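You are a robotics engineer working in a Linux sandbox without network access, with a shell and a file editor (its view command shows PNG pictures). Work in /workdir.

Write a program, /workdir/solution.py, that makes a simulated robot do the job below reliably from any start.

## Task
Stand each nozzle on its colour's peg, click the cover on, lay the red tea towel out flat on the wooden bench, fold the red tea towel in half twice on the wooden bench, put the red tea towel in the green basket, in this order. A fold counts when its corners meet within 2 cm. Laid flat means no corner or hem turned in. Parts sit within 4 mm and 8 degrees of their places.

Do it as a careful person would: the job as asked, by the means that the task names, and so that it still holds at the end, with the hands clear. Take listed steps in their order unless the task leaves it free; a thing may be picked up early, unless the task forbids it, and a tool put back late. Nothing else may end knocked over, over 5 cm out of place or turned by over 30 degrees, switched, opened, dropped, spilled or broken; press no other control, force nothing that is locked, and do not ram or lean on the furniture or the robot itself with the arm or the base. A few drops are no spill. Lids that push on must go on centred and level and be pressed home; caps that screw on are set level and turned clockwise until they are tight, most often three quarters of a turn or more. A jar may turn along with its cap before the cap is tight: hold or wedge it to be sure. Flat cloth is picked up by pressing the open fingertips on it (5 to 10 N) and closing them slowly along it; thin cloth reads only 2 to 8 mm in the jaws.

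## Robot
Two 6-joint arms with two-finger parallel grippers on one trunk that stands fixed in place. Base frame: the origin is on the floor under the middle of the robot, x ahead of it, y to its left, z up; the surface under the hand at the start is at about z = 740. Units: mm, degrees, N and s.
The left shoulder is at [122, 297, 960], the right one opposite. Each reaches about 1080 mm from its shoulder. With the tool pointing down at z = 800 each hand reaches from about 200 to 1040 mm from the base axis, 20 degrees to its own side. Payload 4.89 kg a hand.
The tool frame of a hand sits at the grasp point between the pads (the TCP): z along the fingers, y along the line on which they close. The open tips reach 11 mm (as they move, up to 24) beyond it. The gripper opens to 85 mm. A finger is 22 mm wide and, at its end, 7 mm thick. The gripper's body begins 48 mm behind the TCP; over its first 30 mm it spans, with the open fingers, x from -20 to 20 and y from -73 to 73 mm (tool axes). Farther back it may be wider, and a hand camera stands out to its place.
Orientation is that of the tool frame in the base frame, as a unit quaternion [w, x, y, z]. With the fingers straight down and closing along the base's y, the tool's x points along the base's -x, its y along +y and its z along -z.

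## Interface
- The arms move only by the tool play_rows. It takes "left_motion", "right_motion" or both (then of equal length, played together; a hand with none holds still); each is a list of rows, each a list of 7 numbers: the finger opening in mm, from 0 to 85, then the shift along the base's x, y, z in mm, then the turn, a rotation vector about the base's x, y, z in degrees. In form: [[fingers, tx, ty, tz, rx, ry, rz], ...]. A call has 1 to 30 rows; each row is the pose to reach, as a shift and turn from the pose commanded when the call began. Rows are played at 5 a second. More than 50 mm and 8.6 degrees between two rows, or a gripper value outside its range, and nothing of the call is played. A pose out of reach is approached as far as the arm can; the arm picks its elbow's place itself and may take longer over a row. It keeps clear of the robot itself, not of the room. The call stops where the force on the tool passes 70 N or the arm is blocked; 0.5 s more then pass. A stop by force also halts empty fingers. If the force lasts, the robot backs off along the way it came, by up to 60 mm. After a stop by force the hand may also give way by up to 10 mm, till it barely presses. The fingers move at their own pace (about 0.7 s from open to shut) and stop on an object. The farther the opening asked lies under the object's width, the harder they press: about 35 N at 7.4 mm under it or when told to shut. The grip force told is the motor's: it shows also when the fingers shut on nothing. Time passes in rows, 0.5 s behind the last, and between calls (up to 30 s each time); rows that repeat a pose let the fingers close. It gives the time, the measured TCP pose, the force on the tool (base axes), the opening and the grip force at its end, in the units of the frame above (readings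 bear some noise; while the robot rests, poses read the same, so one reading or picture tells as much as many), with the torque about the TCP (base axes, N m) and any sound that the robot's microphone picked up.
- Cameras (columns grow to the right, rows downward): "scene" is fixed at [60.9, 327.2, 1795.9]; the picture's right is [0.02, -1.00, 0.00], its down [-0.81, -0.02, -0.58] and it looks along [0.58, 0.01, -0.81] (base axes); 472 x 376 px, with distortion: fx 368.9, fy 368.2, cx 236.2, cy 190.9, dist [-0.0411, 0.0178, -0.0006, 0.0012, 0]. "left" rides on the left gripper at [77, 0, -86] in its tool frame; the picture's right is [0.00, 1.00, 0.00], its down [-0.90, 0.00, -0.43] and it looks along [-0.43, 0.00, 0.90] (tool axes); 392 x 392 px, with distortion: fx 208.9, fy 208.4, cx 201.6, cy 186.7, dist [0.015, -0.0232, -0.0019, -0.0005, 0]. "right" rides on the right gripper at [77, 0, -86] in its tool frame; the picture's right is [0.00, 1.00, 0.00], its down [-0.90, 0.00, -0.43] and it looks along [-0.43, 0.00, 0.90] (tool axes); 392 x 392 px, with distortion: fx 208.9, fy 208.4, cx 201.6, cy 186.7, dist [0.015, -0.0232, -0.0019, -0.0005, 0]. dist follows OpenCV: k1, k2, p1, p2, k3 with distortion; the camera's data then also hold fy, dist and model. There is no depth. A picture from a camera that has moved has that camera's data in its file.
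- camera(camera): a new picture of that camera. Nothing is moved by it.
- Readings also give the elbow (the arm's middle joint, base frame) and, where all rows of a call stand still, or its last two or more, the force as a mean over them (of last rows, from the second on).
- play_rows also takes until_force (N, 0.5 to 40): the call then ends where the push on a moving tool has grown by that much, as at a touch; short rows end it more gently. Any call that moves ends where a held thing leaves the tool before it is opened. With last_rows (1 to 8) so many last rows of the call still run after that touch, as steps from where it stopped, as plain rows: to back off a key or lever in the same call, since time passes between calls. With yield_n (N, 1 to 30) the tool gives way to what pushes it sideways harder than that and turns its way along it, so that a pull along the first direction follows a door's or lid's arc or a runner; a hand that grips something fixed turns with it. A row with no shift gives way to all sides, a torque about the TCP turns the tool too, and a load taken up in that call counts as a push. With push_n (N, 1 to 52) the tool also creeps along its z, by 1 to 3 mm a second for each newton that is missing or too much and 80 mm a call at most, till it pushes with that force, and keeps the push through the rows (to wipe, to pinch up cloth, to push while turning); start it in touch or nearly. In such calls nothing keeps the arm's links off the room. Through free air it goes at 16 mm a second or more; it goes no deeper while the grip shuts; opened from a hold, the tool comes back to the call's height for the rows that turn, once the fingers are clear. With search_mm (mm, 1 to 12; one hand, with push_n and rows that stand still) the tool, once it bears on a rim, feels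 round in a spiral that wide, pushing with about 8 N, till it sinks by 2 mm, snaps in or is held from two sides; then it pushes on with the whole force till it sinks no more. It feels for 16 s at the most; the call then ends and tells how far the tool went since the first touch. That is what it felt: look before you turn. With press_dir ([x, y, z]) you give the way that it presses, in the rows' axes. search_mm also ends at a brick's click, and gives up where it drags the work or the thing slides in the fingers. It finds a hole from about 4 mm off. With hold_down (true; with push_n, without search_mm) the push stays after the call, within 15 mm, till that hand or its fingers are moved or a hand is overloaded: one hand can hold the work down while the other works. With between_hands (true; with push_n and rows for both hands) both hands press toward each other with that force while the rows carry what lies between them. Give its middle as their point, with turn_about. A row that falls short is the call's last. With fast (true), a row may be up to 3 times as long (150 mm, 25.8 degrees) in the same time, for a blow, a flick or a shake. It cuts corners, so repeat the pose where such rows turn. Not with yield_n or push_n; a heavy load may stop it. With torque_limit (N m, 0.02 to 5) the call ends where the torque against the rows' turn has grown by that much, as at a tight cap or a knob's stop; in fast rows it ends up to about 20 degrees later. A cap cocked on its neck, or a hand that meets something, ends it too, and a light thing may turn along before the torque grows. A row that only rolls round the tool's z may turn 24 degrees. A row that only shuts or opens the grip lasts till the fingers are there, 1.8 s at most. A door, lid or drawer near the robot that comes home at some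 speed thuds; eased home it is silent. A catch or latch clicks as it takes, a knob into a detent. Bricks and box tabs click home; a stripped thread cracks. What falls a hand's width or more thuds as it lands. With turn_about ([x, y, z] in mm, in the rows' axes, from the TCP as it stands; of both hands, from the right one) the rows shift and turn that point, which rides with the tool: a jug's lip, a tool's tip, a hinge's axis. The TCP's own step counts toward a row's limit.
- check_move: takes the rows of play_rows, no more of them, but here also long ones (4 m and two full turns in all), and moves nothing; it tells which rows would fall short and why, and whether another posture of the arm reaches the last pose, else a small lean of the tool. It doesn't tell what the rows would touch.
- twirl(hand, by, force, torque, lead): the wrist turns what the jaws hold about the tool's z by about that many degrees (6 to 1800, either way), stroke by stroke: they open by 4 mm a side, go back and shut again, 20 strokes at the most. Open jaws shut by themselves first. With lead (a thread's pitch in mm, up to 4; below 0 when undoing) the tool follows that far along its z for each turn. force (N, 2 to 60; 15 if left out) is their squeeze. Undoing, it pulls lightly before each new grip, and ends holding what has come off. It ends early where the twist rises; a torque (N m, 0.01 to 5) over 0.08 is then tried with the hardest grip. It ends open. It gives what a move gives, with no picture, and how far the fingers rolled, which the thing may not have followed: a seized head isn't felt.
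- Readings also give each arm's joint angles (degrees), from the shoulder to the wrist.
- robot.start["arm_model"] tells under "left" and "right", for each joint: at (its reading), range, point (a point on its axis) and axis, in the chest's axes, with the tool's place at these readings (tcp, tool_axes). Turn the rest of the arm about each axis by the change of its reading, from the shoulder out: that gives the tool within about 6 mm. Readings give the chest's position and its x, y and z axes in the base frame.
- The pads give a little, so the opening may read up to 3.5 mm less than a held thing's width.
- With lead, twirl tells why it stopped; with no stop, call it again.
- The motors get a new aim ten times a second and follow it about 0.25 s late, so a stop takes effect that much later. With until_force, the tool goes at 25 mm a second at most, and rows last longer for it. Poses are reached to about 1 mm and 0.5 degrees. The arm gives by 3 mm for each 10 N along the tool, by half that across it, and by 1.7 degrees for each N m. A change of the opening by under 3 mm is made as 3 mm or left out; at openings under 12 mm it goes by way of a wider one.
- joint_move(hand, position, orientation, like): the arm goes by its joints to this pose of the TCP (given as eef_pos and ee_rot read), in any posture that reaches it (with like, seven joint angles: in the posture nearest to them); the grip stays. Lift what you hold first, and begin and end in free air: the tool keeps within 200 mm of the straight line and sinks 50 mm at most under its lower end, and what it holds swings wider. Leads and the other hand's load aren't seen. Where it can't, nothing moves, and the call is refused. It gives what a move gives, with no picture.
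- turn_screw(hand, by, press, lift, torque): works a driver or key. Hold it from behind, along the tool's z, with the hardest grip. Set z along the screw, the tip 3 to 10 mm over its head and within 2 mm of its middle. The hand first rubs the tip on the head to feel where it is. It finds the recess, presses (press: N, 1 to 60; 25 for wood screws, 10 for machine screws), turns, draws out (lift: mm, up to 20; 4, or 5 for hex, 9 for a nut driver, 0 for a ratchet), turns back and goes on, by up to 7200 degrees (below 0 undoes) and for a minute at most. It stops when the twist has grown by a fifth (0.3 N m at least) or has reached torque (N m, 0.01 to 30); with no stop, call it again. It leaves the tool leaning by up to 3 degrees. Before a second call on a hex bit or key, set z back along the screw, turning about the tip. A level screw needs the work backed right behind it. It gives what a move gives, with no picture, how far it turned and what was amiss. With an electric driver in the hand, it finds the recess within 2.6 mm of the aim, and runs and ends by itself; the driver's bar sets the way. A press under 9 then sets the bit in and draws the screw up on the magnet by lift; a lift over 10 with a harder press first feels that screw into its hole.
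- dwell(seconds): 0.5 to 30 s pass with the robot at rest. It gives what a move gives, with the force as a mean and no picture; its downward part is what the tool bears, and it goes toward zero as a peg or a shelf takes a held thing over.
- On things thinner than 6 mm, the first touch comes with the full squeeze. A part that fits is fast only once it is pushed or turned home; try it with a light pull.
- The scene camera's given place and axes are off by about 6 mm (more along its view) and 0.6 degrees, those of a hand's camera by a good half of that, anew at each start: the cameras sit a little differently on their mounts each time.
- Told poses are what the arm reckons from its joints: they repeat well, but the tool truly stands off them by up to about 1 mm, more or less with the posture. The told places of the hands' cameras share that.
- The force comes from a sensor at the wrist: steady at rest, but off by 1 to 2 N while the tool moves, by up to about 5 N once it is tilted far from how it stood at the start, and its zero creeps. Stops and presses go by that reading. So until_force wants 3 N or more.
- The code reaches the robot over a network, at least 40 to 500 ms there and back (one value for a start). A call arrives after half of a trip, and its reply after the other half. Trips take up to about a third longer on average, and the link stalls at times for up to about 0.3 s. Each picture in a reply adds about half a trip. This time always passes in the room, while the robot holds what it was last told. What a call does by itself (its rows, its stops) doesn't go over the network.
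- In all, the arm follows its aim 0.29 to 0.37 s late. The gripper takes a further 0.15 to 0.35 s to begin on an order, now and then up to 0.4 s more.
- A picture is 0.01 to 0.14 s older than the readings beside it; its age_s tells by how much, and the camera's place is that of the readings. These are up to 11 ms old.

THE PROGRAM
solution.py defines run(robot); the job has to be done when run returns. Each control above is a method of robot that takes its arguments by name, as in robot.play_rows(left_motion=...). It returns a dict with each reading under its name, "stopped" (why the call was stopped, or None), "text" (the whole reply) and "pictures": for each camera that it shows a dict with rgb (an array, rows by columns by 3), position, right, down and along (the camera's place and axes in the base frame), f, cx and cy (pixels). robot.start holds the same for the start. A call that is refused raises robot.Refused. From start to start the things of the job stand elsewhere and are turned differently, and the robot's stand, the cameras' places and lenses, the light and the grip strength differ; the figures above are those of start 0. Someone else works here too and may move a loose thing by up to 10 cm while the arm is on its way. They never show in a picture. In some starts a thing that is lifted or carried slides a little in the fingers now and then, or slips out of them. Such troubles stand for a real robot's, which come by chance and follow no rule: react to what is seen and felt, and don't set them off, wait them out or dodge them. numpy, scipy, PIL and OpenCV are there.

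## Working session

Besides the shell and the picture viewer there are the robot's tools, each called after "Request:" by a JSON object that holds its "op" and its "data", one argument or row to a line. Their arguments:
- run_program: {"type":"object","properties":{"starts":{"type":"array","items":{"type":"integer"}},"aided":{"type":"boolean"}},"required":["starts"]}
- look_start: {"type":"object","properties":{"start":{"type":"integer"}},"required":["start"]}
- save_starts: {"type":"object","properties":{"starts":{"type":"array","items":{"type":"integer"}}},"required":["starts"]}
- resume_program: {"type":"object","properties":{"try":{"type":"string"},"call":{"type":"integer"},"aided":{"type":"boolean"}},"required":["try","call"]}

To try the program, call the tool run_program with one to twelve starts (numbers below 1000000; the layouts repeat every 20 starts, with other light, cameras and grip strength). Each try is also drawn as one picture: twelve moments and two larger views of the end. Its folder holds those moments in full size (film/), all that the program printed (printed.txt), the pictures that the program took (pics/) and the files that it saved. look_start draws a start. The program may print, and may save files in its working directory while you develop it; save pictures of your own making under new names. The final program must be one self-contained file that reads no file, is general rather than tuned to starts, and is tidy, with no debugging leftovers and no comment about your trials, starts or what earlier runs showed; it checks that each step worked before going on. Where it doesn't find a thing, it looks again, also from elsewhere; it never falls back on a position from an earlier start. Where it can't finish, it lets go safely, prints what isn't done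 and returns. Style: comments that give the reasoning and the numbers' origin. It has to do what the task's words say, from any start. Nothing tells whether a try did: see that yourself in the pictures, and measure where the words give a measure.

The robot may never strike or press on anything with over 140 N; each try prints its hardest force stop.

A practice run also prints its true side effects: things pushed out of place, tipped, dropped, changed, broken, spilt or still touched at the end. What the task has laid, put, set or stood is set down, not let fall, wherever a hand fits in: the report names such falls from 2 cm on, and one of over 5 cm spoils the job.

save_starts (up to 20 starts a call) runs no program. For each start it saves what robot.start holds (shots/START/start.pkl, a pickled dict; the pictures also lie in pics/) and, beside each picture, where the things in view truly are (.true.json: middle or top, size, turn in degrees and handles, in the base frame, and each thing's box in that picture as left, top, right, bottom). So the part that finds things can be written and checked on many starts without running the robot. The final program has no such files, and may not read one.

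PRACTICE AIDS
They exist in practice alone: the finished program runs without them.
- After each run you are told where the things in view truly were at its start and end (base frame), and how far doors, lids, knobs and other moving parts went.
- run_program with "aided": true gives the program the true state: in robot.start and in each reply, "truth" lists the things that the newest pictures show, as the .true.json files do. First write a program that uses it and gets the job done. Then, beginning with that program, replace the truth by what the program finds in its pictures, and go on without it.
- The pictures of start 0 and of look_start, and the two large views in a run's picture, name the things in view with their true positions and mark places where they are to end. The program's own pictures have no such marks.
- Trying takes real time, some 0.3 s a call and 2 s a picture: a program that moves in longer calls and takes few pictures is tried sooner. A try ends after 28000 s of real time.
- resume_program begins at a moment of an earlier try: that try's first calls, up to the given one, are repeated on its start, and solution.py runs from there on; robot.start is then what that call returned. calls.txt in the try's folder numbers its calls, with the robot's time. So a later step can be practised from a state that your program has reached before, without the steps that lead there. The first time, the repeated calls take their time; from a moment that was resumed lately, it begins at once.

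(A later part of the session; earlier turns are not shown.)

View /workdir/tmp/scenes0.png

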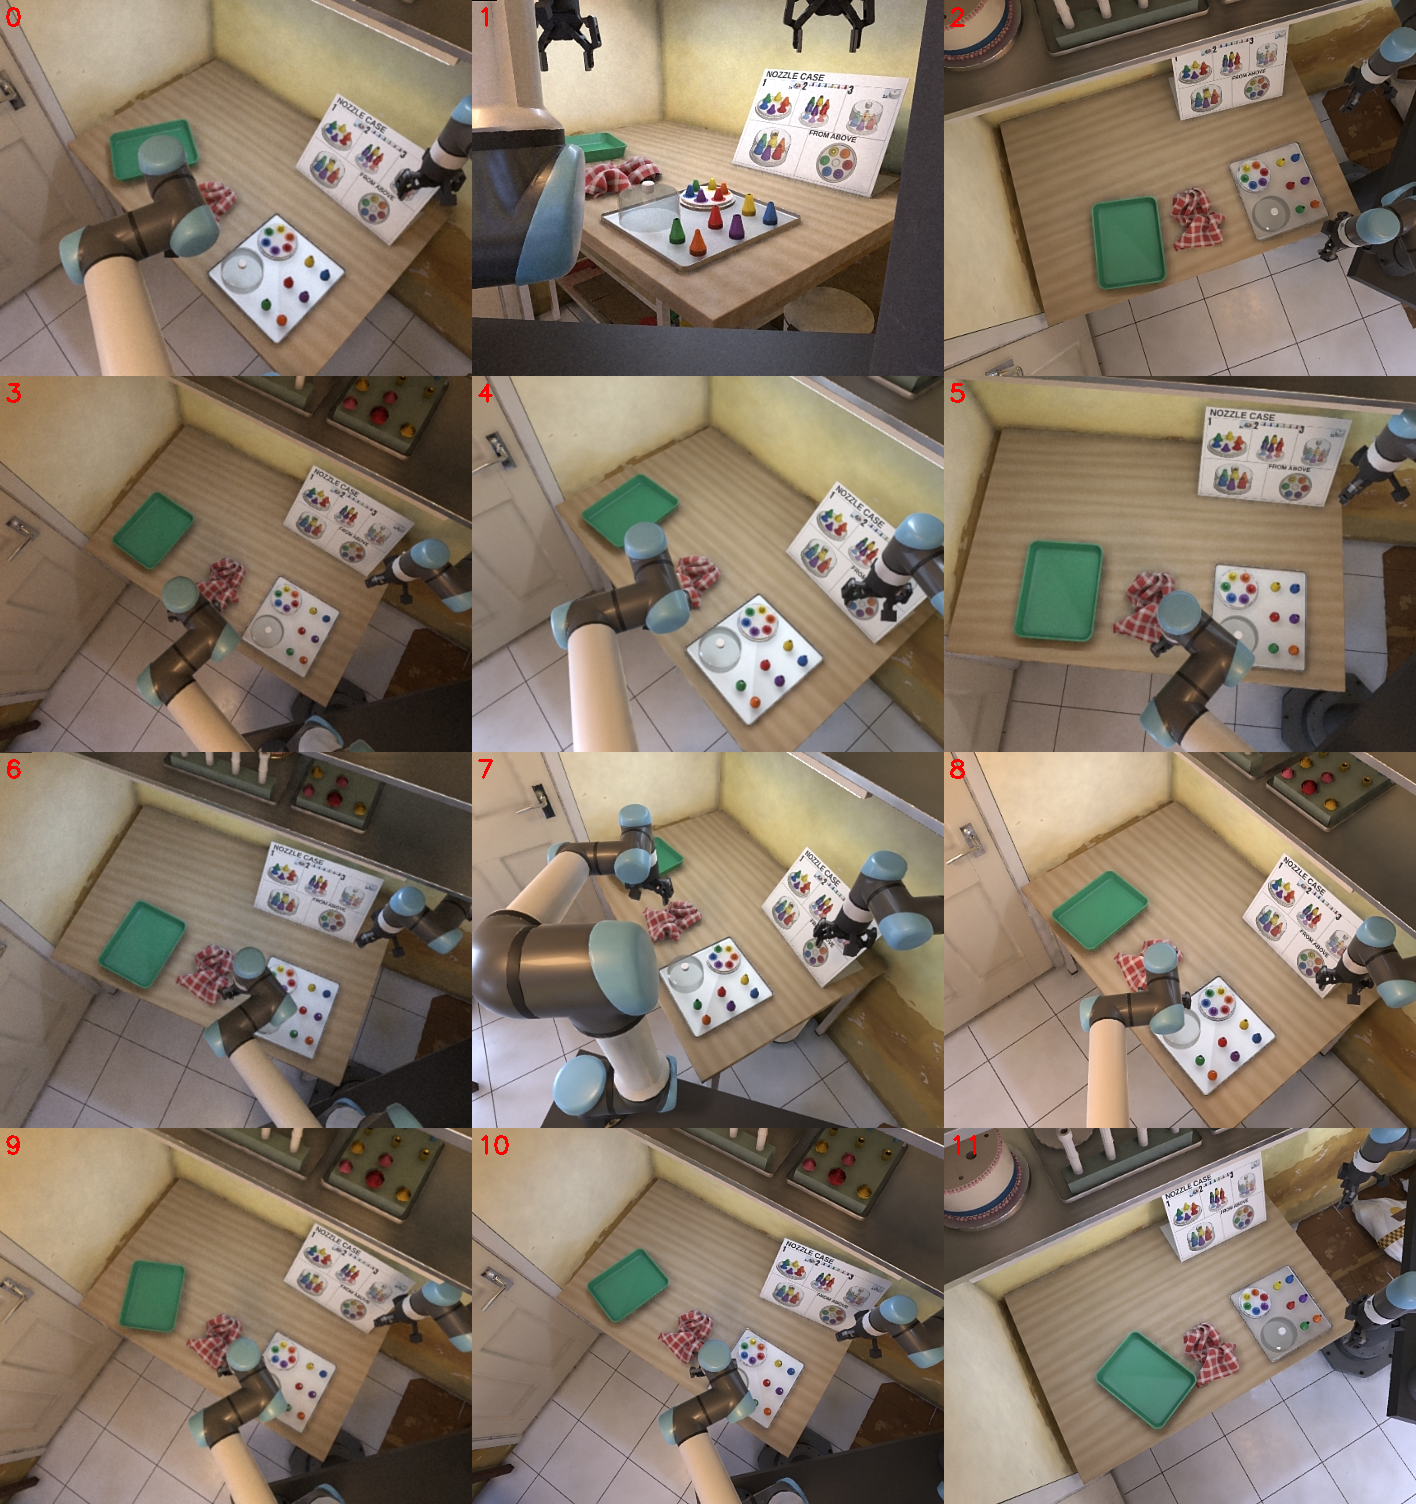

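View /workdir/tmp/scenes1.png

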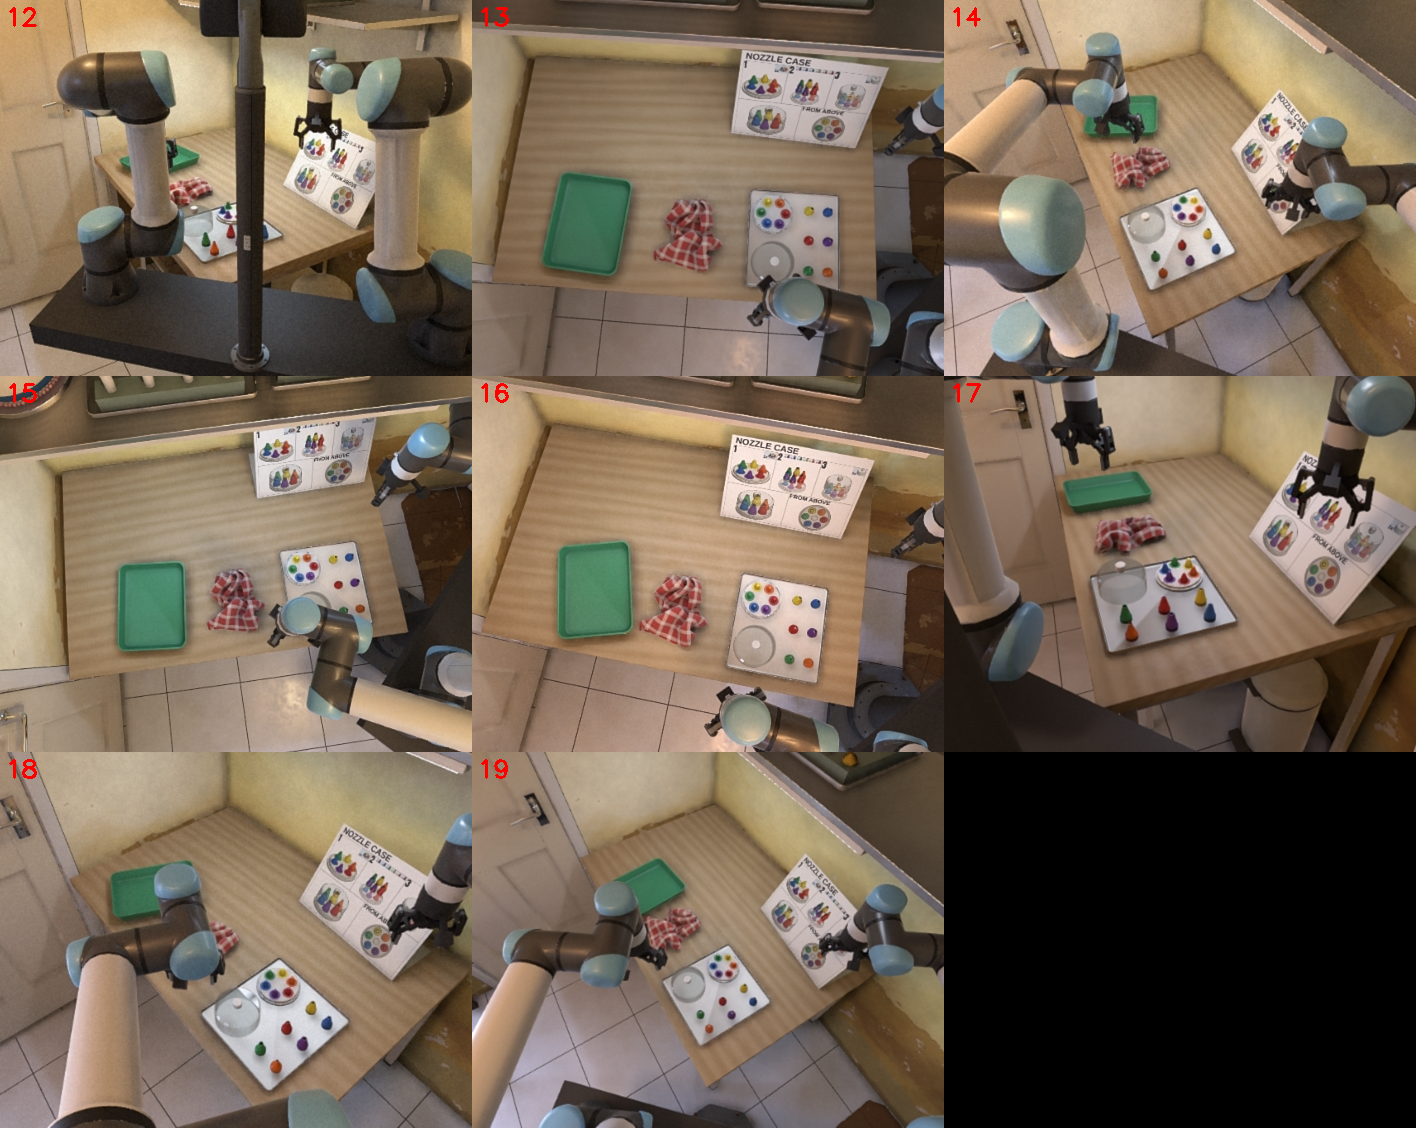

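```bash
cd /workdir; python3 -c "
import pickle,json,numpy as np,cv2
def g(s,c): return pickle.load(open(f'shots/{s}/start.pkl','rb'))['pictures'][c]['rgb'][:,:,::-1]
a=cv2.resize(g(1,'scene')[50:290,100:450],None,fx=4,fy=4,interpolation=cv2.INTER_CUBIC)
cv2.imwrite('tmp/a.png',a)
ims=[cv2.resize(g(s,c),None,fx=1.25,fy=1.25,interpolation=cv2.INTER_CUBIC) for s,c in [(0,'left'),(8,'left'),(18,'left'),(4,'right'),(2,'right'),(14,'left')]]
cv2.imwrite('tmp/b.png',np.vstack([np.hstack(ims[:3]),np.hstack(ims[3:])]))
"
```

```text
(no output)
```

View /workdir/tmp/a.png

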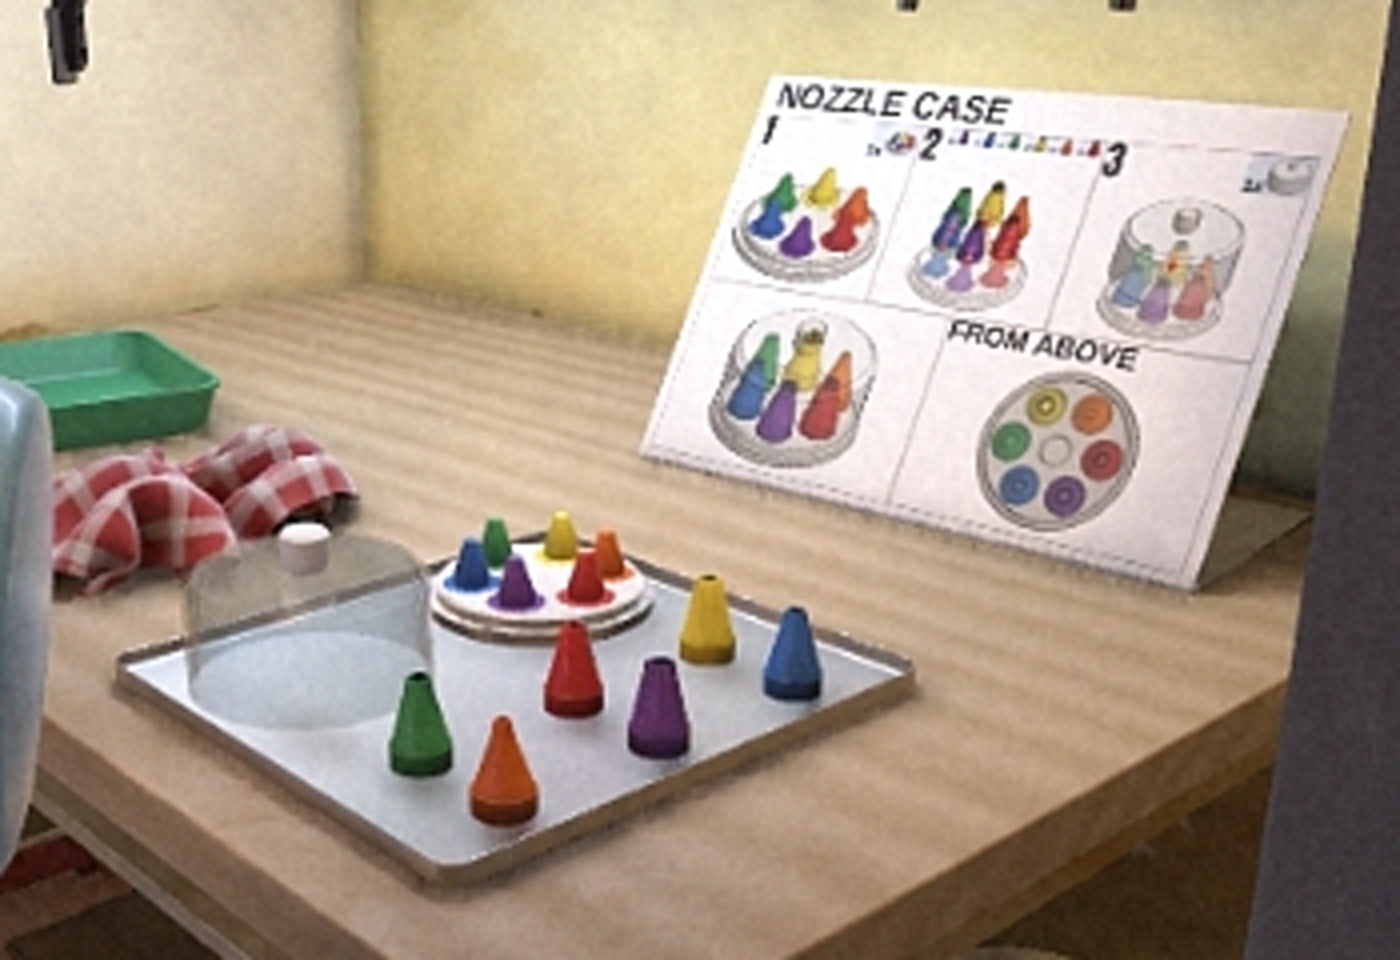

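View /workdir/tmp/b.png

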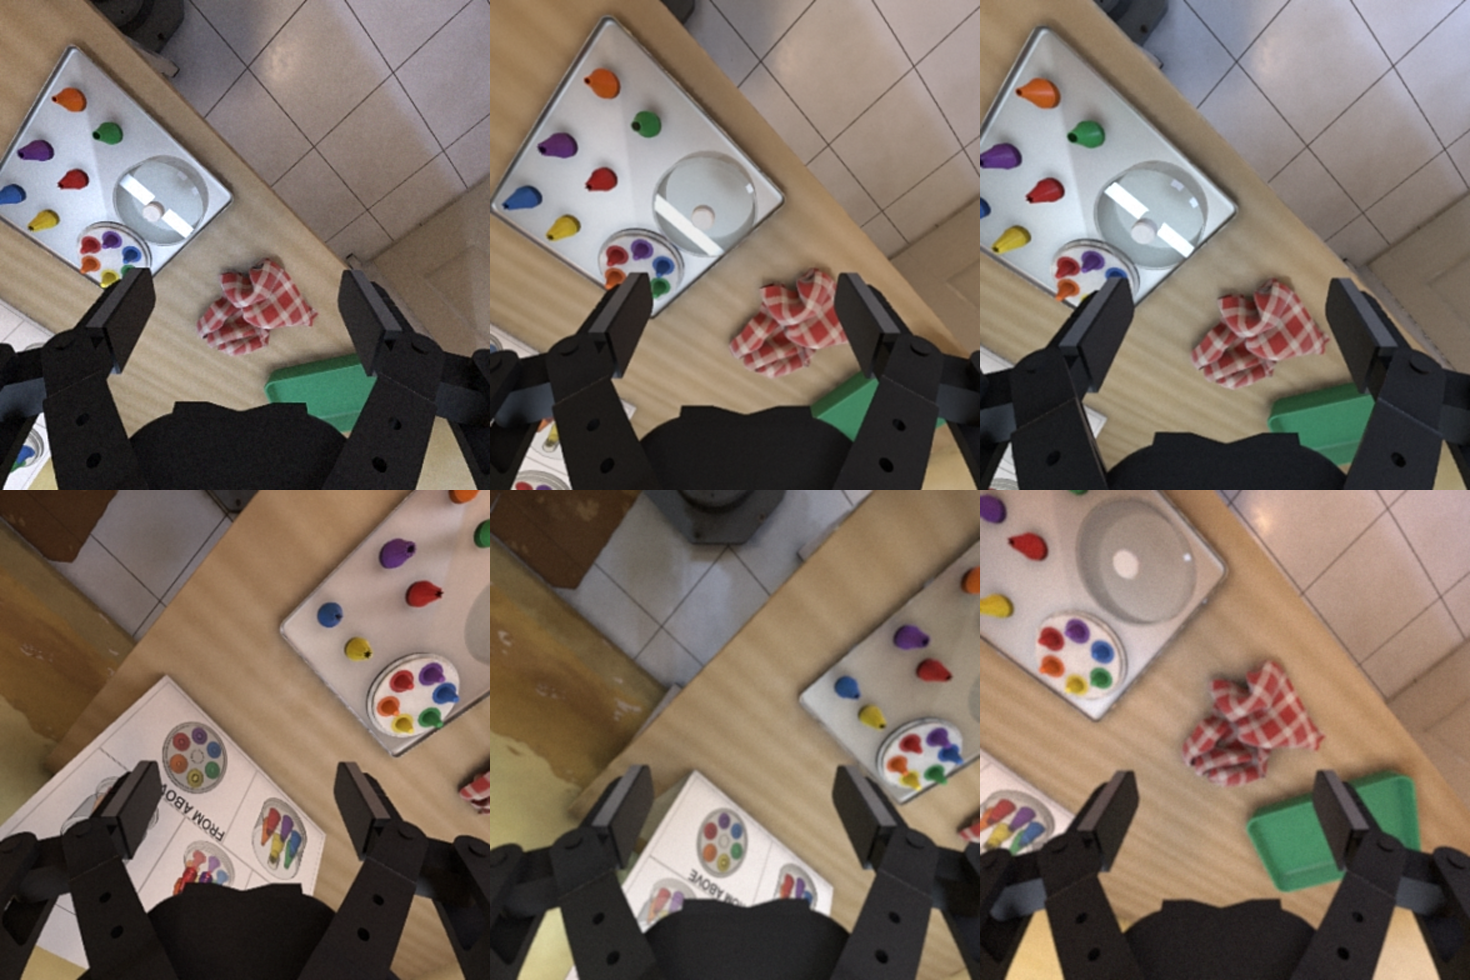

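```bash
cd /workdir; python3 -c "
import pickle,json,numpy as np,cv2
from scipy.spatial.transform import Rotation as Ro
np.set_printoptions(precision=3,suppress=True)
for s in range(20):
    d=pickle.load(open(f'shots/{s}/start.pkl','rb'))
    out=[]
    for h in ['left','right']:
        q=d[h+'_ee_rot'];R=Ro.from_quat([*q[1:],q[0]]).as_matrix();p=np.array(d[h+'_eef_pos']);c=d['pictures'][h]
        out+=[R.T@(c['position']-p),R.T@c['along'],c['f'],c['cx'],c['cy']]
    print(s,*out[:5],d['left_joint angles'],d['chest position'])
"
mkdir -p dev; cat > dev/base.py <<'EOF'
import numpy as np, cv2, pickle, time
from scipy.spatial.transform import Rotation as Ro
np.set_printoptions(precision=1, suppress=True, linewidth=160)
DOWN = np.diag([-1., 1., -1.])
def rot(axis, deg):
    a = np.asarray(axis, float)
    return Ro.from_rotvec(a / np.linalg.norm(a) * np.radians(deg)).as_matrix()
def down(yaw, tilt=0):
    "tilt>0 leans the fingers forward along the yaw direction"
    return rot([0,0,1], yaw) @ rot([0,1,0], -tilt) @ DOWN
def qmat(q): return Ro.from_quat([q[1], q[2], q[3], q[0]]).as_matrix()
class Arm:
    def __init__(s, robot, hand='left'):
        s.r = robot; s.h = hand; s.note(robot.start); s.sync(); s.grip = s.gap; s.n = 0
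    def note(s, rep):
        s.rep = rep; h = s.h
        s.pos = np.array(rep[h+'_eef_pos'], float); s.rot = qmat(rep[h+'_ee_rot'])
        s.force = np.array(rep[h+'_force']); s.gap = rep[h+'_finger_gap']
    def sync(s): s.p = s.pos.copy(); s.R = s.rot.copy()
    def rows(s, poses, **kw):
        rep = None
        for i in range(0, len(poses), 30):
            ch = poses[i:i+30]
            rows = [[float(g), *map(float, p - s.p), *map(float, Ro.from_matrix(R @ s.R.T).as_rotvec(degrees=True))] for g, p, R in ch]
            rep = s.r.play_rows(**{s.h+'_motion': rows}, **kw)
            s.note(rep); s.grip, s.p, s.R = ch[-1]
            if rep['stopped'] or 'push_n' in kw:
                s.sync()
                if rep['stopped']: print('STOP', rep['stopped']); break
        return rep
    def line(s, p0, R0, p, R, g, step=40, turn=8):
        v = Ro.from_matrix(R @ R0.T).as_rotvec()
        n = max(1, int(np.ceil(max(np.linalg.norm(p - p0) / step, np.degrees(np.linalg.norm(v)) / turn))))
        return [(g, p0 + (p - p0) * k / n, Ro.from_rotvec(v * k / n).as_matrix() @ R0) for k in range(1, n + 1)]
    def go(s, p=None, R=None, g=None, step=40, hold=0, **kw):
        p = s.p if p is None else np.array(p, float); R = s.R if R is None else R; g = s.grip if g is None else g
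        return s.rows(s.line(s.p, s.R, p, R, g, step) + [(g, p, R)] * hold, **kw)
    def path(s, pts, step=40, hold=0, **kw):
        out = []; p0, R0 = s.p, s.R
        for q in pts:
            p, R = (np.array(q[0], float), q[1]) if len(q) == 2 else (np.array(q, float), R0)
            out += s.line(p0, R0, p, R, s.grip, step); p0, R0 = p, R
        return s.rows(out + [out[-1]] * hold, **kw)
    def st(s, tag=''):
        print(tag, 't', s.rep['clock'], 'pos', s.pos, 'err', s.pos - s.p, 'F', s.force, 'gap', s.gap, s.rep[s.h+'_gripper_force'], 'q', s.rep[s.h+'_joint angles'])
    def pic(s, name, cam=None):
        rep = s.r.camera(camera=cam or s.h); s.note(rep)
        c = rep['pictures'][cam or s.h]
        pickle.dump(rep, open(f'{name}.pkl', 'wb'))
        return rep
def truth(rep):
    t = rep.get('truth')
    return {x['name']: x for x in (t['things'] if isinstance(t, dict) else t)} if t else {}
EOF
cat > dev/e1.py <<'EOF'
def run(robot):
    import os; print(os.getcwd(), os.listdir('.'), [m for m in dir(robot) if not m.startswith('_')])
    a = Arm(robot); T = truth(robot.start); print(list(T))
    t0=time.time()
    case = np.array(T['nozzle case']['centre']); red = np.array(T['red piping nozzle']['centre']); cov=np.array(T['case cover']['centre']); tw=np.array(T['red tea towel']['centre'])
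    rep=a.go([520,230,960], down(0,-10), hold=1); print(rep['text'], rep.keys(), rep['pictures'].keys(), time.time()-t0); a.st()
    rep=a.pic('tray'); print(rep['text'], time.time()-t0)
    a.go([case[0]+30,case[1],850], down(0,-15), hold=1); a.st(); a.pic('case1')
    a.go([case[0]-30,case[1],820], down(0,0), hold=1); a.st(); a.pic('case2')
    a.go([red[0]-20,red[1],850], down(0,0), hold=1); a.go([red[0]-20,red[1],820], down(0,0), hold=1); a.st(); a.pic('red')
    a.go([red[0]-20,red[1],880]); a.go([cov[0],cov[1],880], down(0,0), hold=1); a.st(); a.pic('cover')
    a.go([tw[0]+20,tw[1],900], down(0,-15), hold=1); a.st(); a.pic('towel')
    print(time.time()-t0)
EOF
cat dev/base.py dev/e1.py > solution.py
```

```text
0 [ 76.   -0.3 -86. ] [-0.43   0.001  0.903] 208.9 201.6 186.7 [-26.8, -16.2, 0.0, 115.4, 99.2, 90.0, -26.8] [-0.1, 0.1, 960.0]
1 [ 77.528  -0.4   -86.155] [-0.431 -0.001  0.902] 208.9 201.6 186.7 [-14.6, 11.7, 0.0, 90.9, 102.7, 90.0, -14.6] [0.0, 0.2, 959.9]
2 [ 77.573   0.5   -86.245] [-0.432  0.     0.902] 208.9 201.6 186.7 [-44.5, -26.2, 0.0, 132.2, 105.9, 90.0, -44.5] [-0.1, -0.0, 960.0]
3 [ 76.   -0.7 -86.5] [-0.431 -0.     0.902] 208.9 201.6 186.7 [-30.2, 3.1, 0.0, 94.0, 97.1, 90.0, -30.2] [-0.2, -0.0, 959.9]
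4 [ 77.    0.6 -86. ] [-0.431  0.001  0.902] 208.9 201.6 186.7 [-26.0, -7.3, 0.0, 116.3, 109.0, 90.0, -26.0] [0.0, 0.0, 960.0]
5 [ 77.5  -0.1 -86.2] [-0.429  0.001  0.903] 208.9 201.6 186.7 [-9.5, 10.3, 0.0, 97.7, 107.9, 90.0, -9.5] [-0.1, -0.1, 960.0]
6 [ 76.8   1.1 -86.4] [-0.431 -0.002  0.902] 208.9 201.6 186.7 [-14.2, -1.9, 0.0, 100.2, 98.3, 90.0, -14.3] [0.1, 0.1, 960.0]
7 [ 76.9  -0.9 -86.2] [-0.431 -0.002  0.902] 208.9 201.6 186.7 [-19.1, 7.5, 0.0, 101.3, 108.8, 90.0, -19.1] [0.0, -0.2, 960.0]
8 [ 77.9  -0.5 -86. ] [-0.432  0.     0.902] 208.9 201.6 186.7 [-13.4, -11.1, 0.0, 120.4, 109.3, 90.0, -13.4] [0.1, -0.1, 960.1]
9 [ 76.   -0.2 -86.1] [-0.43   0.001  0.903] 208.9 201.6 186.7 [-15.5, 1.3, 0.0, 105.2, 106.5, 90.0, -15.5] [-0.0, -0.1, 960.0]
10 [ 76.6  -0.7 -86.1] [-0.429 -0.     0.903] 208.9 201.6 186.7 [-15.1, -3.4, 0.0, 109.6, 106.2, 90.0, -15.1] [-0.0, -0.0, 959.9]
11 [ 75.927  -0.6   -86.452] [-0.43   0.001  0.903] 208.9 201.6 186.7 [-15.9, -12.2, 0.0, 109.7, 97.6, 90.0, -15.9] [0.0, -0.2, 960.2]
12 [ 77.6  -0.1 -86.2] [-0.431  0.     0.902] 208.9 201.6 186.7 [-22.4, -10.1, 0.0, 122.1, 112.1, 90.0, -22.3] [0.0, -0.1, 959.9]
13 [ 77.927   0.3   -86.356] [-0.43   0.001  0.903] 208.9 201.6 186.7 [-33.9, -7.6, 0.0, 107.3, 99.7, 90.0, -33.9] [0.0, -0.1, 960.0]
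14 [ 75.727  -0.6   -86.452] [-0.43   0.     0.903] 208.9 201.6 186.7 [-15.9, 8.1, 0.0, 95.4, 103.6, 90.0, -15.9] [-0.1, -0.1, 960.0]
15 [ 77.427   0.5   -86.355] [-0.43  -0.001  0.903] 208.9 201.6 186.7 [-20.1, 3.0, 0.0, 107.9, 111.0, 90.0, -20.2] [0.0, -0.0, 959.9]
16 [ 78.      0.573 -86.099] [-0.431  0.     0.902] 208.9 201.6 186.7 [-37.0, -7.8, 0.0, 107.9, 100.4, 90.2, -36.9] [-0.0, 0.1, 959.9]
17 [ 76.3   0.8 -86.2] [-0.43   0.001  0.903] 208.9 201.6 186.7 [-18.7, 4.7, 0.0, 100.5, 105.3, 90.0, -18.7] [0.0, -0.0, 960.1]
18 [ 77.4  -0.3 -85.9] [-0.43   0.001  0.903] 208.9 201.6 186.7 [-21.2, -13.1, 0.0, 123.4, 110.3, 90.0, -21.2] [0.1, 0.1, 960.1]
19 [ 76.1   0.8 -86. ] [-0.429 -0.     0.903] 208.9 201.6 186.7 [-9.2, -9.9, 0.0, 107.4, 97.5, 90.0, -9.2] [-0.2, -0.2, 960.1]
```

Request:
{"op": "run_program", "data": {
  "starts": [0],
  "aided": true
}}

```text
start 0: the program crashed; ended at 3 s after 2 calls; force stops 0; side effects: none; picture: runs/002_start0/film.png
truly, at the start (base frame, mm): red piping nozzle middle [477.0, 197.0, 766.0], turned -135.0 degrees; orange piping nozzle middle [368.0, 222.0, 766.0], turned -135.0 degrees; yellow piping nozzle middle [544.0, 130.0, 766.0], turned -135.0 degrees; green piping nozzle middle [410.0, 264.0, 766.0], turned -135.0 degrees; blue piping nozzle middle [502.0, 88.0, 766.0], turned -135.0 degrees; purple piping nozzle middle [435.0, 155.0, 766.0], turned -135.0 degrees; case cover middle [504.0, 334.0, 784.0], turned -135.0 degrees; red tea towel middle [741.0, 460.0, 759.0], its own corners [[838.0, 461.0, 741.0], [822.0, 387.0, 741.0], [622.0, 502.0, 741.0], [749.0, 606.0, 741.0]], 26% lying open; wooden bench top [890.0, 327.0, 740.0], turned -135.0 degrees; towel basket top [979.0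, 673.0, 744.0], turned -162.0 degrees; nozzle leaflet middle [830.0, -63.0, 873.0], turned -139.0 degrees; nozzle tray middle [511.0, 231.0, 746.0], turned -135.0 degrees; nozzle case middle [614.0, 224.0, 765.0], turned -135.0 degrees
truly, at the end (base frame, mm): red piping nozzle middle [477.0, 197.0, 766.0], turned -135.0 degrees; orange piping nozzle middle [368.0, 222.0, 766.0], turned -135.0 degrees; yellow piping nozzle middle [544.0, 130.0, 766.0], turned -135.0 degrees; green piping nozzle middle [410.0, 264.0, 766.0], turned -135.0 degrees; blue piping nozzle middle [502.0, 88.0, 766.0], turned -135.0 degrees; purple piping nozzle middle [435.0, 155.0, 766.0], turned -135.0 degrees; case cover middle [504.0, 334.0, 784.0], turned -135.0 degrees; red tea towel middle [741.0, 460.0, 759.0], its own corners [[838.0, 461.0, 741.0], [822.0, 387.0, 741.0], [622.0, 502.0, 741.0], [749.0, 606.0, 741.0]], 26% lying open; wooden bench top [890.0, 327.0, 740.0], turned -135.0 degrees; towel basket top [979.0, 673.0, 744.0], turned -162.0 degrees; nozzle tray middle [511.0, 231.0, 746.0], turned -135.0 degrees; nozzle case middle [614.0, 224.0, 765.0], turned -135.0 degrees; nozzle leaflet middle [830.0, -63.0, 873.0], turned -139.0 degrees
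/workdir/runs/002_start0 ['.link', 'solution.py', 'printed.txt', 'pics'] ['Refused', 'start']
['red piping nozzle', 'orange piping nozzle', 'yellow piping nozzle', 'green piping nozzle', 'blue piping nozzle', 'purple piping nozzle', 'case cover', 'red tea towel', 'wooden bench', 'towel basket', 'nozzle leaflet', 'nozzle tray', 'nozzle case']
clock: 2.4
left_eef_pos: [519.4, 229.7, 959.4]
left_ee_rot: [-0.087, 0.001, 0.996, -0.001]
left_force: [-0.4, 0.4, -0.1]
left_moment: [-0.05, -0.03, 0.0]
left_finger_gap: 85.0
left_gripper_force: 0.0
left_joint angles: [6.3, 8.8, 0.0, 106.1, 104.9, 88.8, 6.1]
left_elbow: [123.9, 406.0, 1379.9]
right_eef_pos: [596.0, -106.0, 1038.2]
right_ee_rot: [0.001, 0.002, 1.0, 0.0]
right_force: [-0.7, -0.4, 0.1]
right_moment: [0.06, -0.09, 0.0]
right_finger_gap: 85.0
right_gripper_force: 0.1
right_joint angles: [17.9, 17.0, 0.0, 85.8, 102.8, 90.0, 18.1]
right_elbow: [176.0, -375.1, 1365.9]
left joints allow a turn about the tool's z of: [180.0, -160.0]
chest position: [-0.1, 0.1, 960.0]
chest axes: [[1.0, -0.0001, 0.0], [0.0001, 1.0, 0.0], [0.0, 0.0, 1.0]] dict_keys(['stopped', 'text', 'clock', 'left_eef_pos', 'left_ee_rot', 'left_force', 'left_moment', 'left_finger_gap', 'left_gripper_force', 'left_joint angles', 'left_elbow', 'right_eef_pos', 'right_ee_rot', 'right_force', 'right_moment', 'right_finger_gap', 'right_gripper_force', 'right_joint angles', 'right_elbow', "left joints allow a turn about the tool's z of", 'chest position', 'chest axes', 'truth', 'pictures']) dict_keys([]) 2.323415517807007
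 t 2.4 pos [519.4 229.7 959.4] err [-0.6 -0.3 -0.6] F [-0.4  0.4 -0.1] gap 85.0 0.0 q [6.3, 8.8, 0.0, 106.1, 104.9, 88.8, 6.1]
Traceback (most recent call last):
  File "solution.py", line 60, in run
    rep=a.pic('tray'); print(rep['text'], time.time()-t0)
  File "solution.py", line 47, in pic
    rep = s.r.camera(camera=cam or s.h); s.note(rep)
                                         ~~~~~~^^^^^
  File "solution.py", line 17, in note
    s.pos = np.array(rep[h+'_eef_pos'], float); s.rot = qmat(rep[h+'_ee_rot'])
                     ~~~^^^^^^^^^^^^^^
KeyError: 'left_eef_pos'
```

```bash
cd /workdir; sed -i 's/rep = s.r.camera(camera=cam or s.h); s.note(rep)/rep = s.r.camera(camera=cam or s.h)/' dev/base.py; cat dev/base.py dev/e1.py > solution.py
```

```text
(no output)
```

Request:
{"op": "run_program", "data": {
  "starts": [0],
  "aided": true
}}

```text
start 0: the program ran to its end; ended at 18 s after 14 calls; force stops 0; side effects: none; picture: runs/003_start0/film.png
truly, at the start (base frame, mm): red piping nozzle middle [477.0, 197.0, 766.0], turned -135.0 degrees; orange piping nozzle middle [368.0, 222.0, 766.0], turned -135.0 degrees; yellow piping nozzle middle [544.0, 130.0, 766.0], turned -135.0 degrees; green piping nozzle middle [410.0, 264.0, 766.0], turned -135.0 degrees; blue piping nozzle middle [502.0, 88.0, 766.0], turned -135.0 degrees; purple piping nozzle middle [435.0, 155.0, 766.0], turned -135.0 degrees; case cover middle [504.0, 334.0, 784.0], turned -135.0 degrees; red tea towel middle [741.0, 460.0, 759.0], its own corners [[838.0, 461.0, 741.0], [822.0, 387.0, 741.0], [622.0, 502.0, 741.0], [749.0, 606.0, 741.0]], 26% lying open; wooden bench top [890.0, 327.0, 740.0], turned -135.0 degrees; towel basket top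 [979.0, 673.0, 744.0], turned -162.0 degrees; nozzle leaflet middle [830.0, -63.0, 873.0], turned -139.0 degrees; nozzle tray middle [511.0, 231.0, 746.0], turned -135.0 degrees; nozzle case middle [614.0, 224.0, 765.0], turned -135.0 degrees
truly, at the end (base frame, mm): red piping nozzle middle [477.0, 197.0, 766.0], turned -135.0 degrees; orange piping nozzle middle [368.0, 222.0, 766.0], turned -135.0 degrees; yellow piping nozzle middle [544.0, 130.0, 766.0], turned -135.0 degrees; blue piping nozzle middle [502.0, 88.0, 766.0], turned -135.0 degrees; purple piping nozzle middle [435.0, 155.0, 766.0], turned -135.0 degrees; case cover middle [504.0, 334.0, 784.0], turned -135.0 degrees; red tea towel middle [741.0, 460.0, 759.0], its own corners [[838.0, 461.0, 741.0], [822.0, 387.0, 741.0], [622.0, 502.0, 741.0], [749.0, 606.0, 741.0]], 26% lying open; wooden bench top [890.0, 327.0, 740.0], turned -135.0 degrees; nozzle case middle [614.0, 224.0, 765.0], turned -135.0 degrees; nozzle leaflet middle [830.0, -63.0, 873.0], turned -139.0 degrees; green basket middle [979.0, 673.0, 760.0], turned -162.0 degrees; nozzle tray middle [511.0, 231.0, 746.0], turned -135.0 degrees
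/workdir/runs/003_start0 ['.link', 'solution.py', 'printed.txt', 'pics'] ['Refused', 'start']
['red piping nozzle', 'orange piping nozzle', 'yellow piping nozzle', 'green piping nozzle', 'blue piping nozzle', 'purple piping nozzle', 'case cover', 'red tea towel', 'wooden bench', 'towel basket', 'nozzle leaflet', 'nozzle tray', 'nozzle case']
clock: 2.4
left_eef_pos: [519.4, 229.7, 959.4]
left_ee_rot: [-0.087, 0.001, 0.996, -0.001]
left_force: [-0.4, 0.4, -0.1]
left_moment: [-0.05, -0.03, 0.0]
left_finger_gap: 85.0
left_gripper_force: 0.0
left_joint angles: [6.3, 8.8, 0.0, 106.1, 104.9, 88.8, 6.1]
left_elbow: [123.9, 406.0, 1379.9]
right_eef_pos: [596.0, -106.0, 1038.2]
right_ee_rot: [0.001, 0.002, 1.0, 0.0]
right_force: [-0.7, -0.4, 0.1]
right_moment: [0.06, -0.09, 0.0]
right_finger_gap: 85.0
right_gripper_force: 0.1
right_joint angles: [17.9, 17.0, 0.0, 85.8, 102.8, 90.0, 18.1]
right_elbow: [176.0, -375.1, 1365.9]
left joints allow a turn about the tool's z of: [180.0, -160.0]
chest position: [-0.1, 0.1, 960.0]
chest axes: [[1.0, -0.0001, 0.0], [0.0001, 1.0, 0.0], [0.0, 0.0, 1.0]] dict_keys(['stopped', 'text', 'clock', 'left_eef_pos', 'left_ee_rot', 'left_force', 'left_moment', 'left_finger_gap', 'left_gripper_force', 'left_joint angles', 'left_elbow', 'right_eef_pos', 'right_ee_rot', 'right_force', 'right_moment', 'right_finger_gap', 'right_gripper_force', 'right_joint angles', 'right_elbow', "left joints allow a turn about the tool's z of", 'chest position', 'chest axes', 'truth', 'pictures']) dict_keys([]) 2.0837788581848145
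 t 2.4 pos [519.4 229.7 959.4] err [-0.6 -0.3 -0.6] F [-0.4  0.4 -0.1] gap 85.0 0.0 q [6.3, 8.8, 0.0, 106.1, 104.9, 88.8, 6.1]
taken 2.9083049297332764
 t 5.0 pos [643.6 223.4 849.5] err [-0.4 -0.6 -0.5] F [-0.2  0.7  0.2] gap 85.0 0.1 q [5.5, 33.2, 0.0, 88.6, 106.9, 88.8, 5.3]
 t 7.0 pos [583.6 223.2 820.2] err [-0.4 -0.8  0.2] F [ 0.2 -0.1  0. ] gap 85.0 0.1 q [6.7, 24.2, 0.0, 112.5, 136.8, 90.0, 6.6]
 t 10.7 pos [456.3 196.8 820.3] err [-0.7 -0.2  0.3] F [0.3 0.6 0.7] gap 85.0 0.0 q [12.2, 13.2, 0.0, 129.5, 142.6, 90.0, 12.1]
 t 14.5 pos [503.5 334.3 879.9] err [-0.5  0.3 -0.1] F [-0.1 -0.1  0.3] gap 85.0 0.2 q [-6.4, 5.3, 0.0, 126.5, 131.7, 89.9, -6.5]
 t 17.7 pos [760.4 460.2 899.1] err [-0.6  0.2 -0.9] F [-0.5  0.1 -0.5] gap 85.0 0.0 q [-13.2, 41.7, 0.0, 66.0, 92.9, 93.2, -12.9]
16.230209827423096
```

```bash
cd /workdir; ls -R runs/003*; cat runs/003*/calls.txt
```

```text
runs/003_start0:
calls.txt
case1.pkl
case2.pkl
cover.pkl
film
film.png
pics
printed.txt
red.pkl
solution.py
towel.pkl
tray.pkl

runs/003_start0/film:
00_0s.png
01_0s.png
02_5s.png
03_5s.png
04_5s.png
05_11s.png
06_11s.png
07_18s.png
08_18s.png
09_18s.png
10_18s.png
11_18s.png

runs/003_start0/pics:
000_left.json
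000_left.png
000_right.json
000_right.png
000_scene.json
000_scene.png
002_left.json
002_left.png
005_left.json
005_left.png
007_left.json
007_left.png
011_left.json
011_left.png
014_left.json
014_left.png
017_left.json
017_left.png
1 2.4 s play_rows
2 2.7 s camera
3 5.0 s play_rows
4 5.3 s camera
5 7.0 s play_rows
6 7.3 s camera
7 9.4 s play_rows
8 10.7 s play_rows
9 11.0 s camera
10 12.6 s play_rows
11 14.5 s play_rows
12 14.8 s camera
13 17.7 s play_rows
14 18.1 s camera
```

```bash
cd /workdir; cat > dev/mont.py <<'EOF'
import sys,cv2,numpy as np,os
def mont(ims,out,cols=3,scale=1.25,labels=None):
    ims=[cv2.resize(i,None,fx=scale,fy=scale,interpolation=cv2.INTER_CUBIC if scale>1 else cv2.INTER_AREA) for i in ims]
    H=max(i.shape[0] for i in ims);W=max(i.shape[1] for i in ims)
    rows=(len(ims)+cols-1)//cols
    M=np.zeros((rows*H,cols*W,3),np.uint8)
    for k,i in enumerate(ims):
        y,x=k//cols*H,k%cols*W
        M[y:y+i.shape[0],x:x+i.shape[1]]=i
        if labels: cv2.putText(M,str(labels[k]),(x+4,y+16),0,0.5,(0,255,255),1,cv2.LINE_AA)
    cv2.imwrite(out,M)
if __name__=='__main__':
    out,cols,scale=sys.argv[1],int(sys.argv[2]),float(sys.argv[3]); fs=sys.argv[4:]
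    mont([cv2.imread(f) for f in fs],out,cols,scale,[os.path.basename(f)[:-4] for f in fs])
EOF
python3 dev/mont.py tmp/a.png 3 1.5 $(ls runs/003*/pics/*left.png | tail -6); python3 -c "
import pickle
r=pickle.load(open('runs/003_start0/case1.pkl','rb'));print(r.keys());print(r['truth'])"
```

```text
dict_keys(['stopped', 'text', 'taken', 'truth', 'pictures'])
[{'name': 'red piping nozzle', 'centre': [477.0, 197.0, 766.0], 'size': [31.0, 31.0, 44.0], 'yaw': -135.0, 'tilt': 0, 'foot_top_z': [744.0, 788.0]}, {'name': 'orange piping nozzle', 'centre': [368.0, 222.0, 766.0], 'size': [31.0, 31.0, 44.0], 'yaw': -135.0, 'tilt': 0, 'foot_top_z': [744.0, 788.0]}, {'name': 'yellow piping nozzle', 'centre': [544.0, 130.0, 766.0], 'size': [31.0, 31.0, 44.0], 'yaw': -135.0, 'tilt': 0, 'foot_top_z': [744.0, 788.0]}, {'name': 'green piping nozzle', 'centre': [410.0, 264.0, 766.0], 'size': [31.0, 31.0, 44.0], 'yaw': -135.0, 'tilt': 0, 'foot_top_z': [744.0, 788.0]}, {'name': 'blue piping nozzle', 'centre': [502.0, 88.0, 766.0], 'size': [31.0, 31.0, 44.0], 'yaw': -135.0, 'tilt': 0, 'foot_top_z': [744.0, 788.0]}, {'name': 'purple piping nozzle', 'centre': [435.0, 155.0, 766.0], 'size': [31.0, 31.0, 44.0], 'yaw': -135.0, 'tilt': 0, 'foot_top_z': [744.0, 788.0]}, {'name': 'case cover', 'centre': [504.0, 334.0, 784.0], 'size': [130.0, 130.0, 81.0], 'yaw': -135.0, 'tilt': 0, 'foot_top_z': [744.0, 825.0]}, {'name': 'red tea towel', 'centre': [741.0, 460.0, 759.0], 'corners': [[775.0, 358.0, 756.0], [851.0, 420.0, 741.0], [749.0, 606.0, 741.0], [620.0, 506.0, 757.0]], 'top_z': 800.0, 'own_corners': [[838.0, 461.0, 741.0], [822.0, 387.0, 741.0], [622.0, 502.0, 741.0], [749.0, 606.0, 741.0]], 'lies_open': 0.26}, {'name': 'wooden bench', 'top': [890.0, 327.0, 740.0], 'size': [1190.0, 790.0], 'yaw':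 -135.0}, {'name': 'nozzle case', 'centre': [614.0, 224.0, 765.0], 'size': [130.0, 130.0, 42.0], 'yaw': -135.0, 'tilt': 0, 'foot_top_z': [744.0, 786.0]}, {'name': 'nozzle tray', 'centre': [511.0, 231.0, 746.0], 'size': [290.0, 310.0, 13.0], 'yaw': -135.0, 'tilt': 0, 'foot_top_z': [740.0, 753.0]}, {'name': 'nozzle leaflet', 'centre': [830.0, -63.0, 873.0], 'size': [420.0, 193.0, 265.0], 'yaw': -139.0, 'tilt': 0, 'foot_top_z': [740.0, 1005.0]}]
```

View /workdir/tmp/a.png

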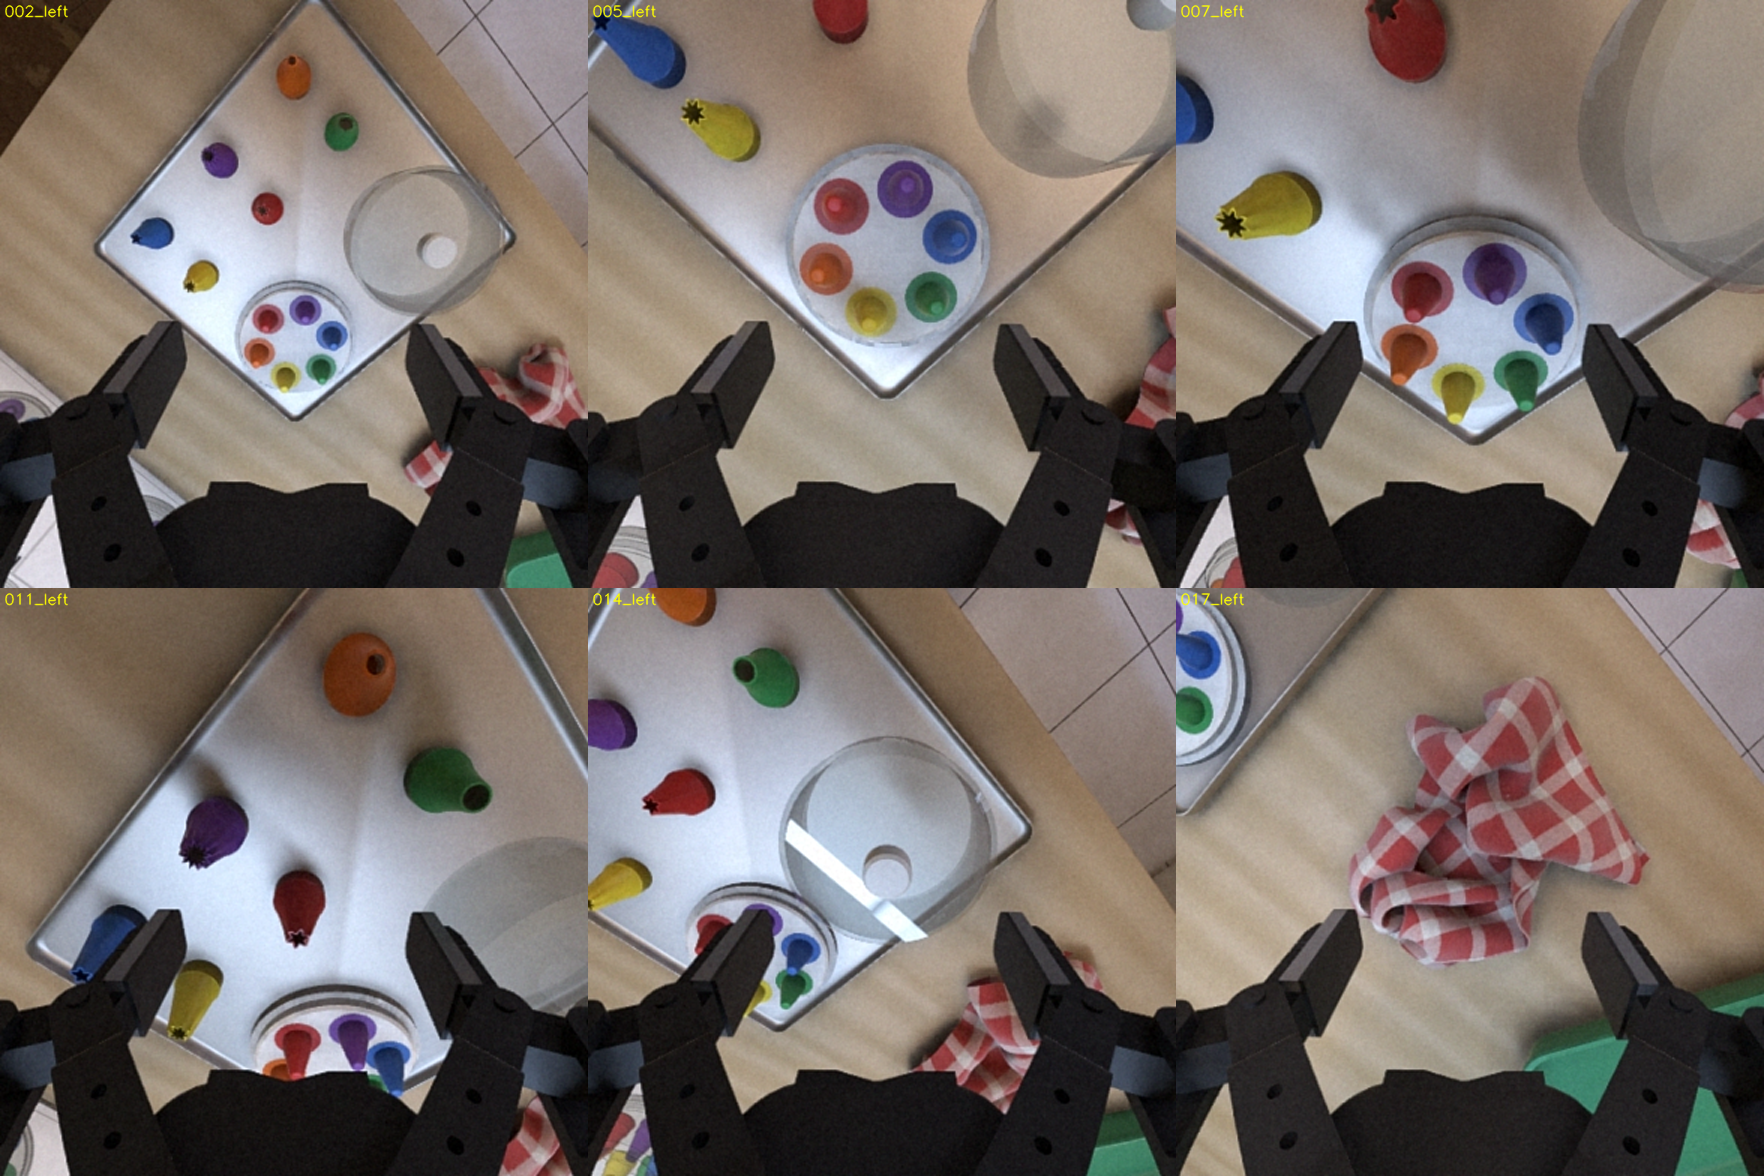

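```bash
cd /workdir; cat >> dev/base.py <<'EOF'
def tw(rep):
    t = truth(rep).get('red tea towel')
    if t:
        print('   TOWEL', t['own_corners'], t['lies_open'], t['top_z'], {k:v for k,v in t.items() if k not in ('own_corners','lies_open','top_z','name','centre','corners')})
        return np.array(t['own_corners'])
EOF
cat > dev/e2.py <<'EOF'
def run(robot):
    a = Arm(robot); c = tw(robot.start); t0=time.time()
    p = c[3] + [-2,-22,0]
    a.go([p[0],p[1],800], down(0), g=40); a.st()
    a.go([p[0],p[1],770]); a.st()
    r=a.go([p[0],p[1],745], step=4, until_force=5); a.st('touch'); print(r['text'])
    r=a.rows([(g,a.p,a.R) for g in [40,40,35,30,25,20,15,10,5,0,0,0]], push_n=7); a.st('closed'); print(r['text'])
    a.pic('closed')
    a.go(a.p+[0,0,60]); a.st('lift'); a.pic('lift')
    a.go([741,460,950]); a.st(); tw(a.pic('s1','scene'))
    a.go([741,460,1200]); a.st(); tw(a.pic('s2','scene')); a.pic('hang')
    print(time.time()-t0)
    a.path([[741-50,460+50,1050],[741+20,460-20,900],[741+130,460-130,790],[741+170,460-170,770]]); a.st(); tw(a.pic('s3','scene'))
    a.go(g=40,hold=3); a.go(a.p+[-60,60,200], down(-20,-15)); tw(a.pic('top'))
    print(time.time()-t0)
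EOF
cat dev/base.py dev/e2.py > solution.py
```

```text
(no output)
```

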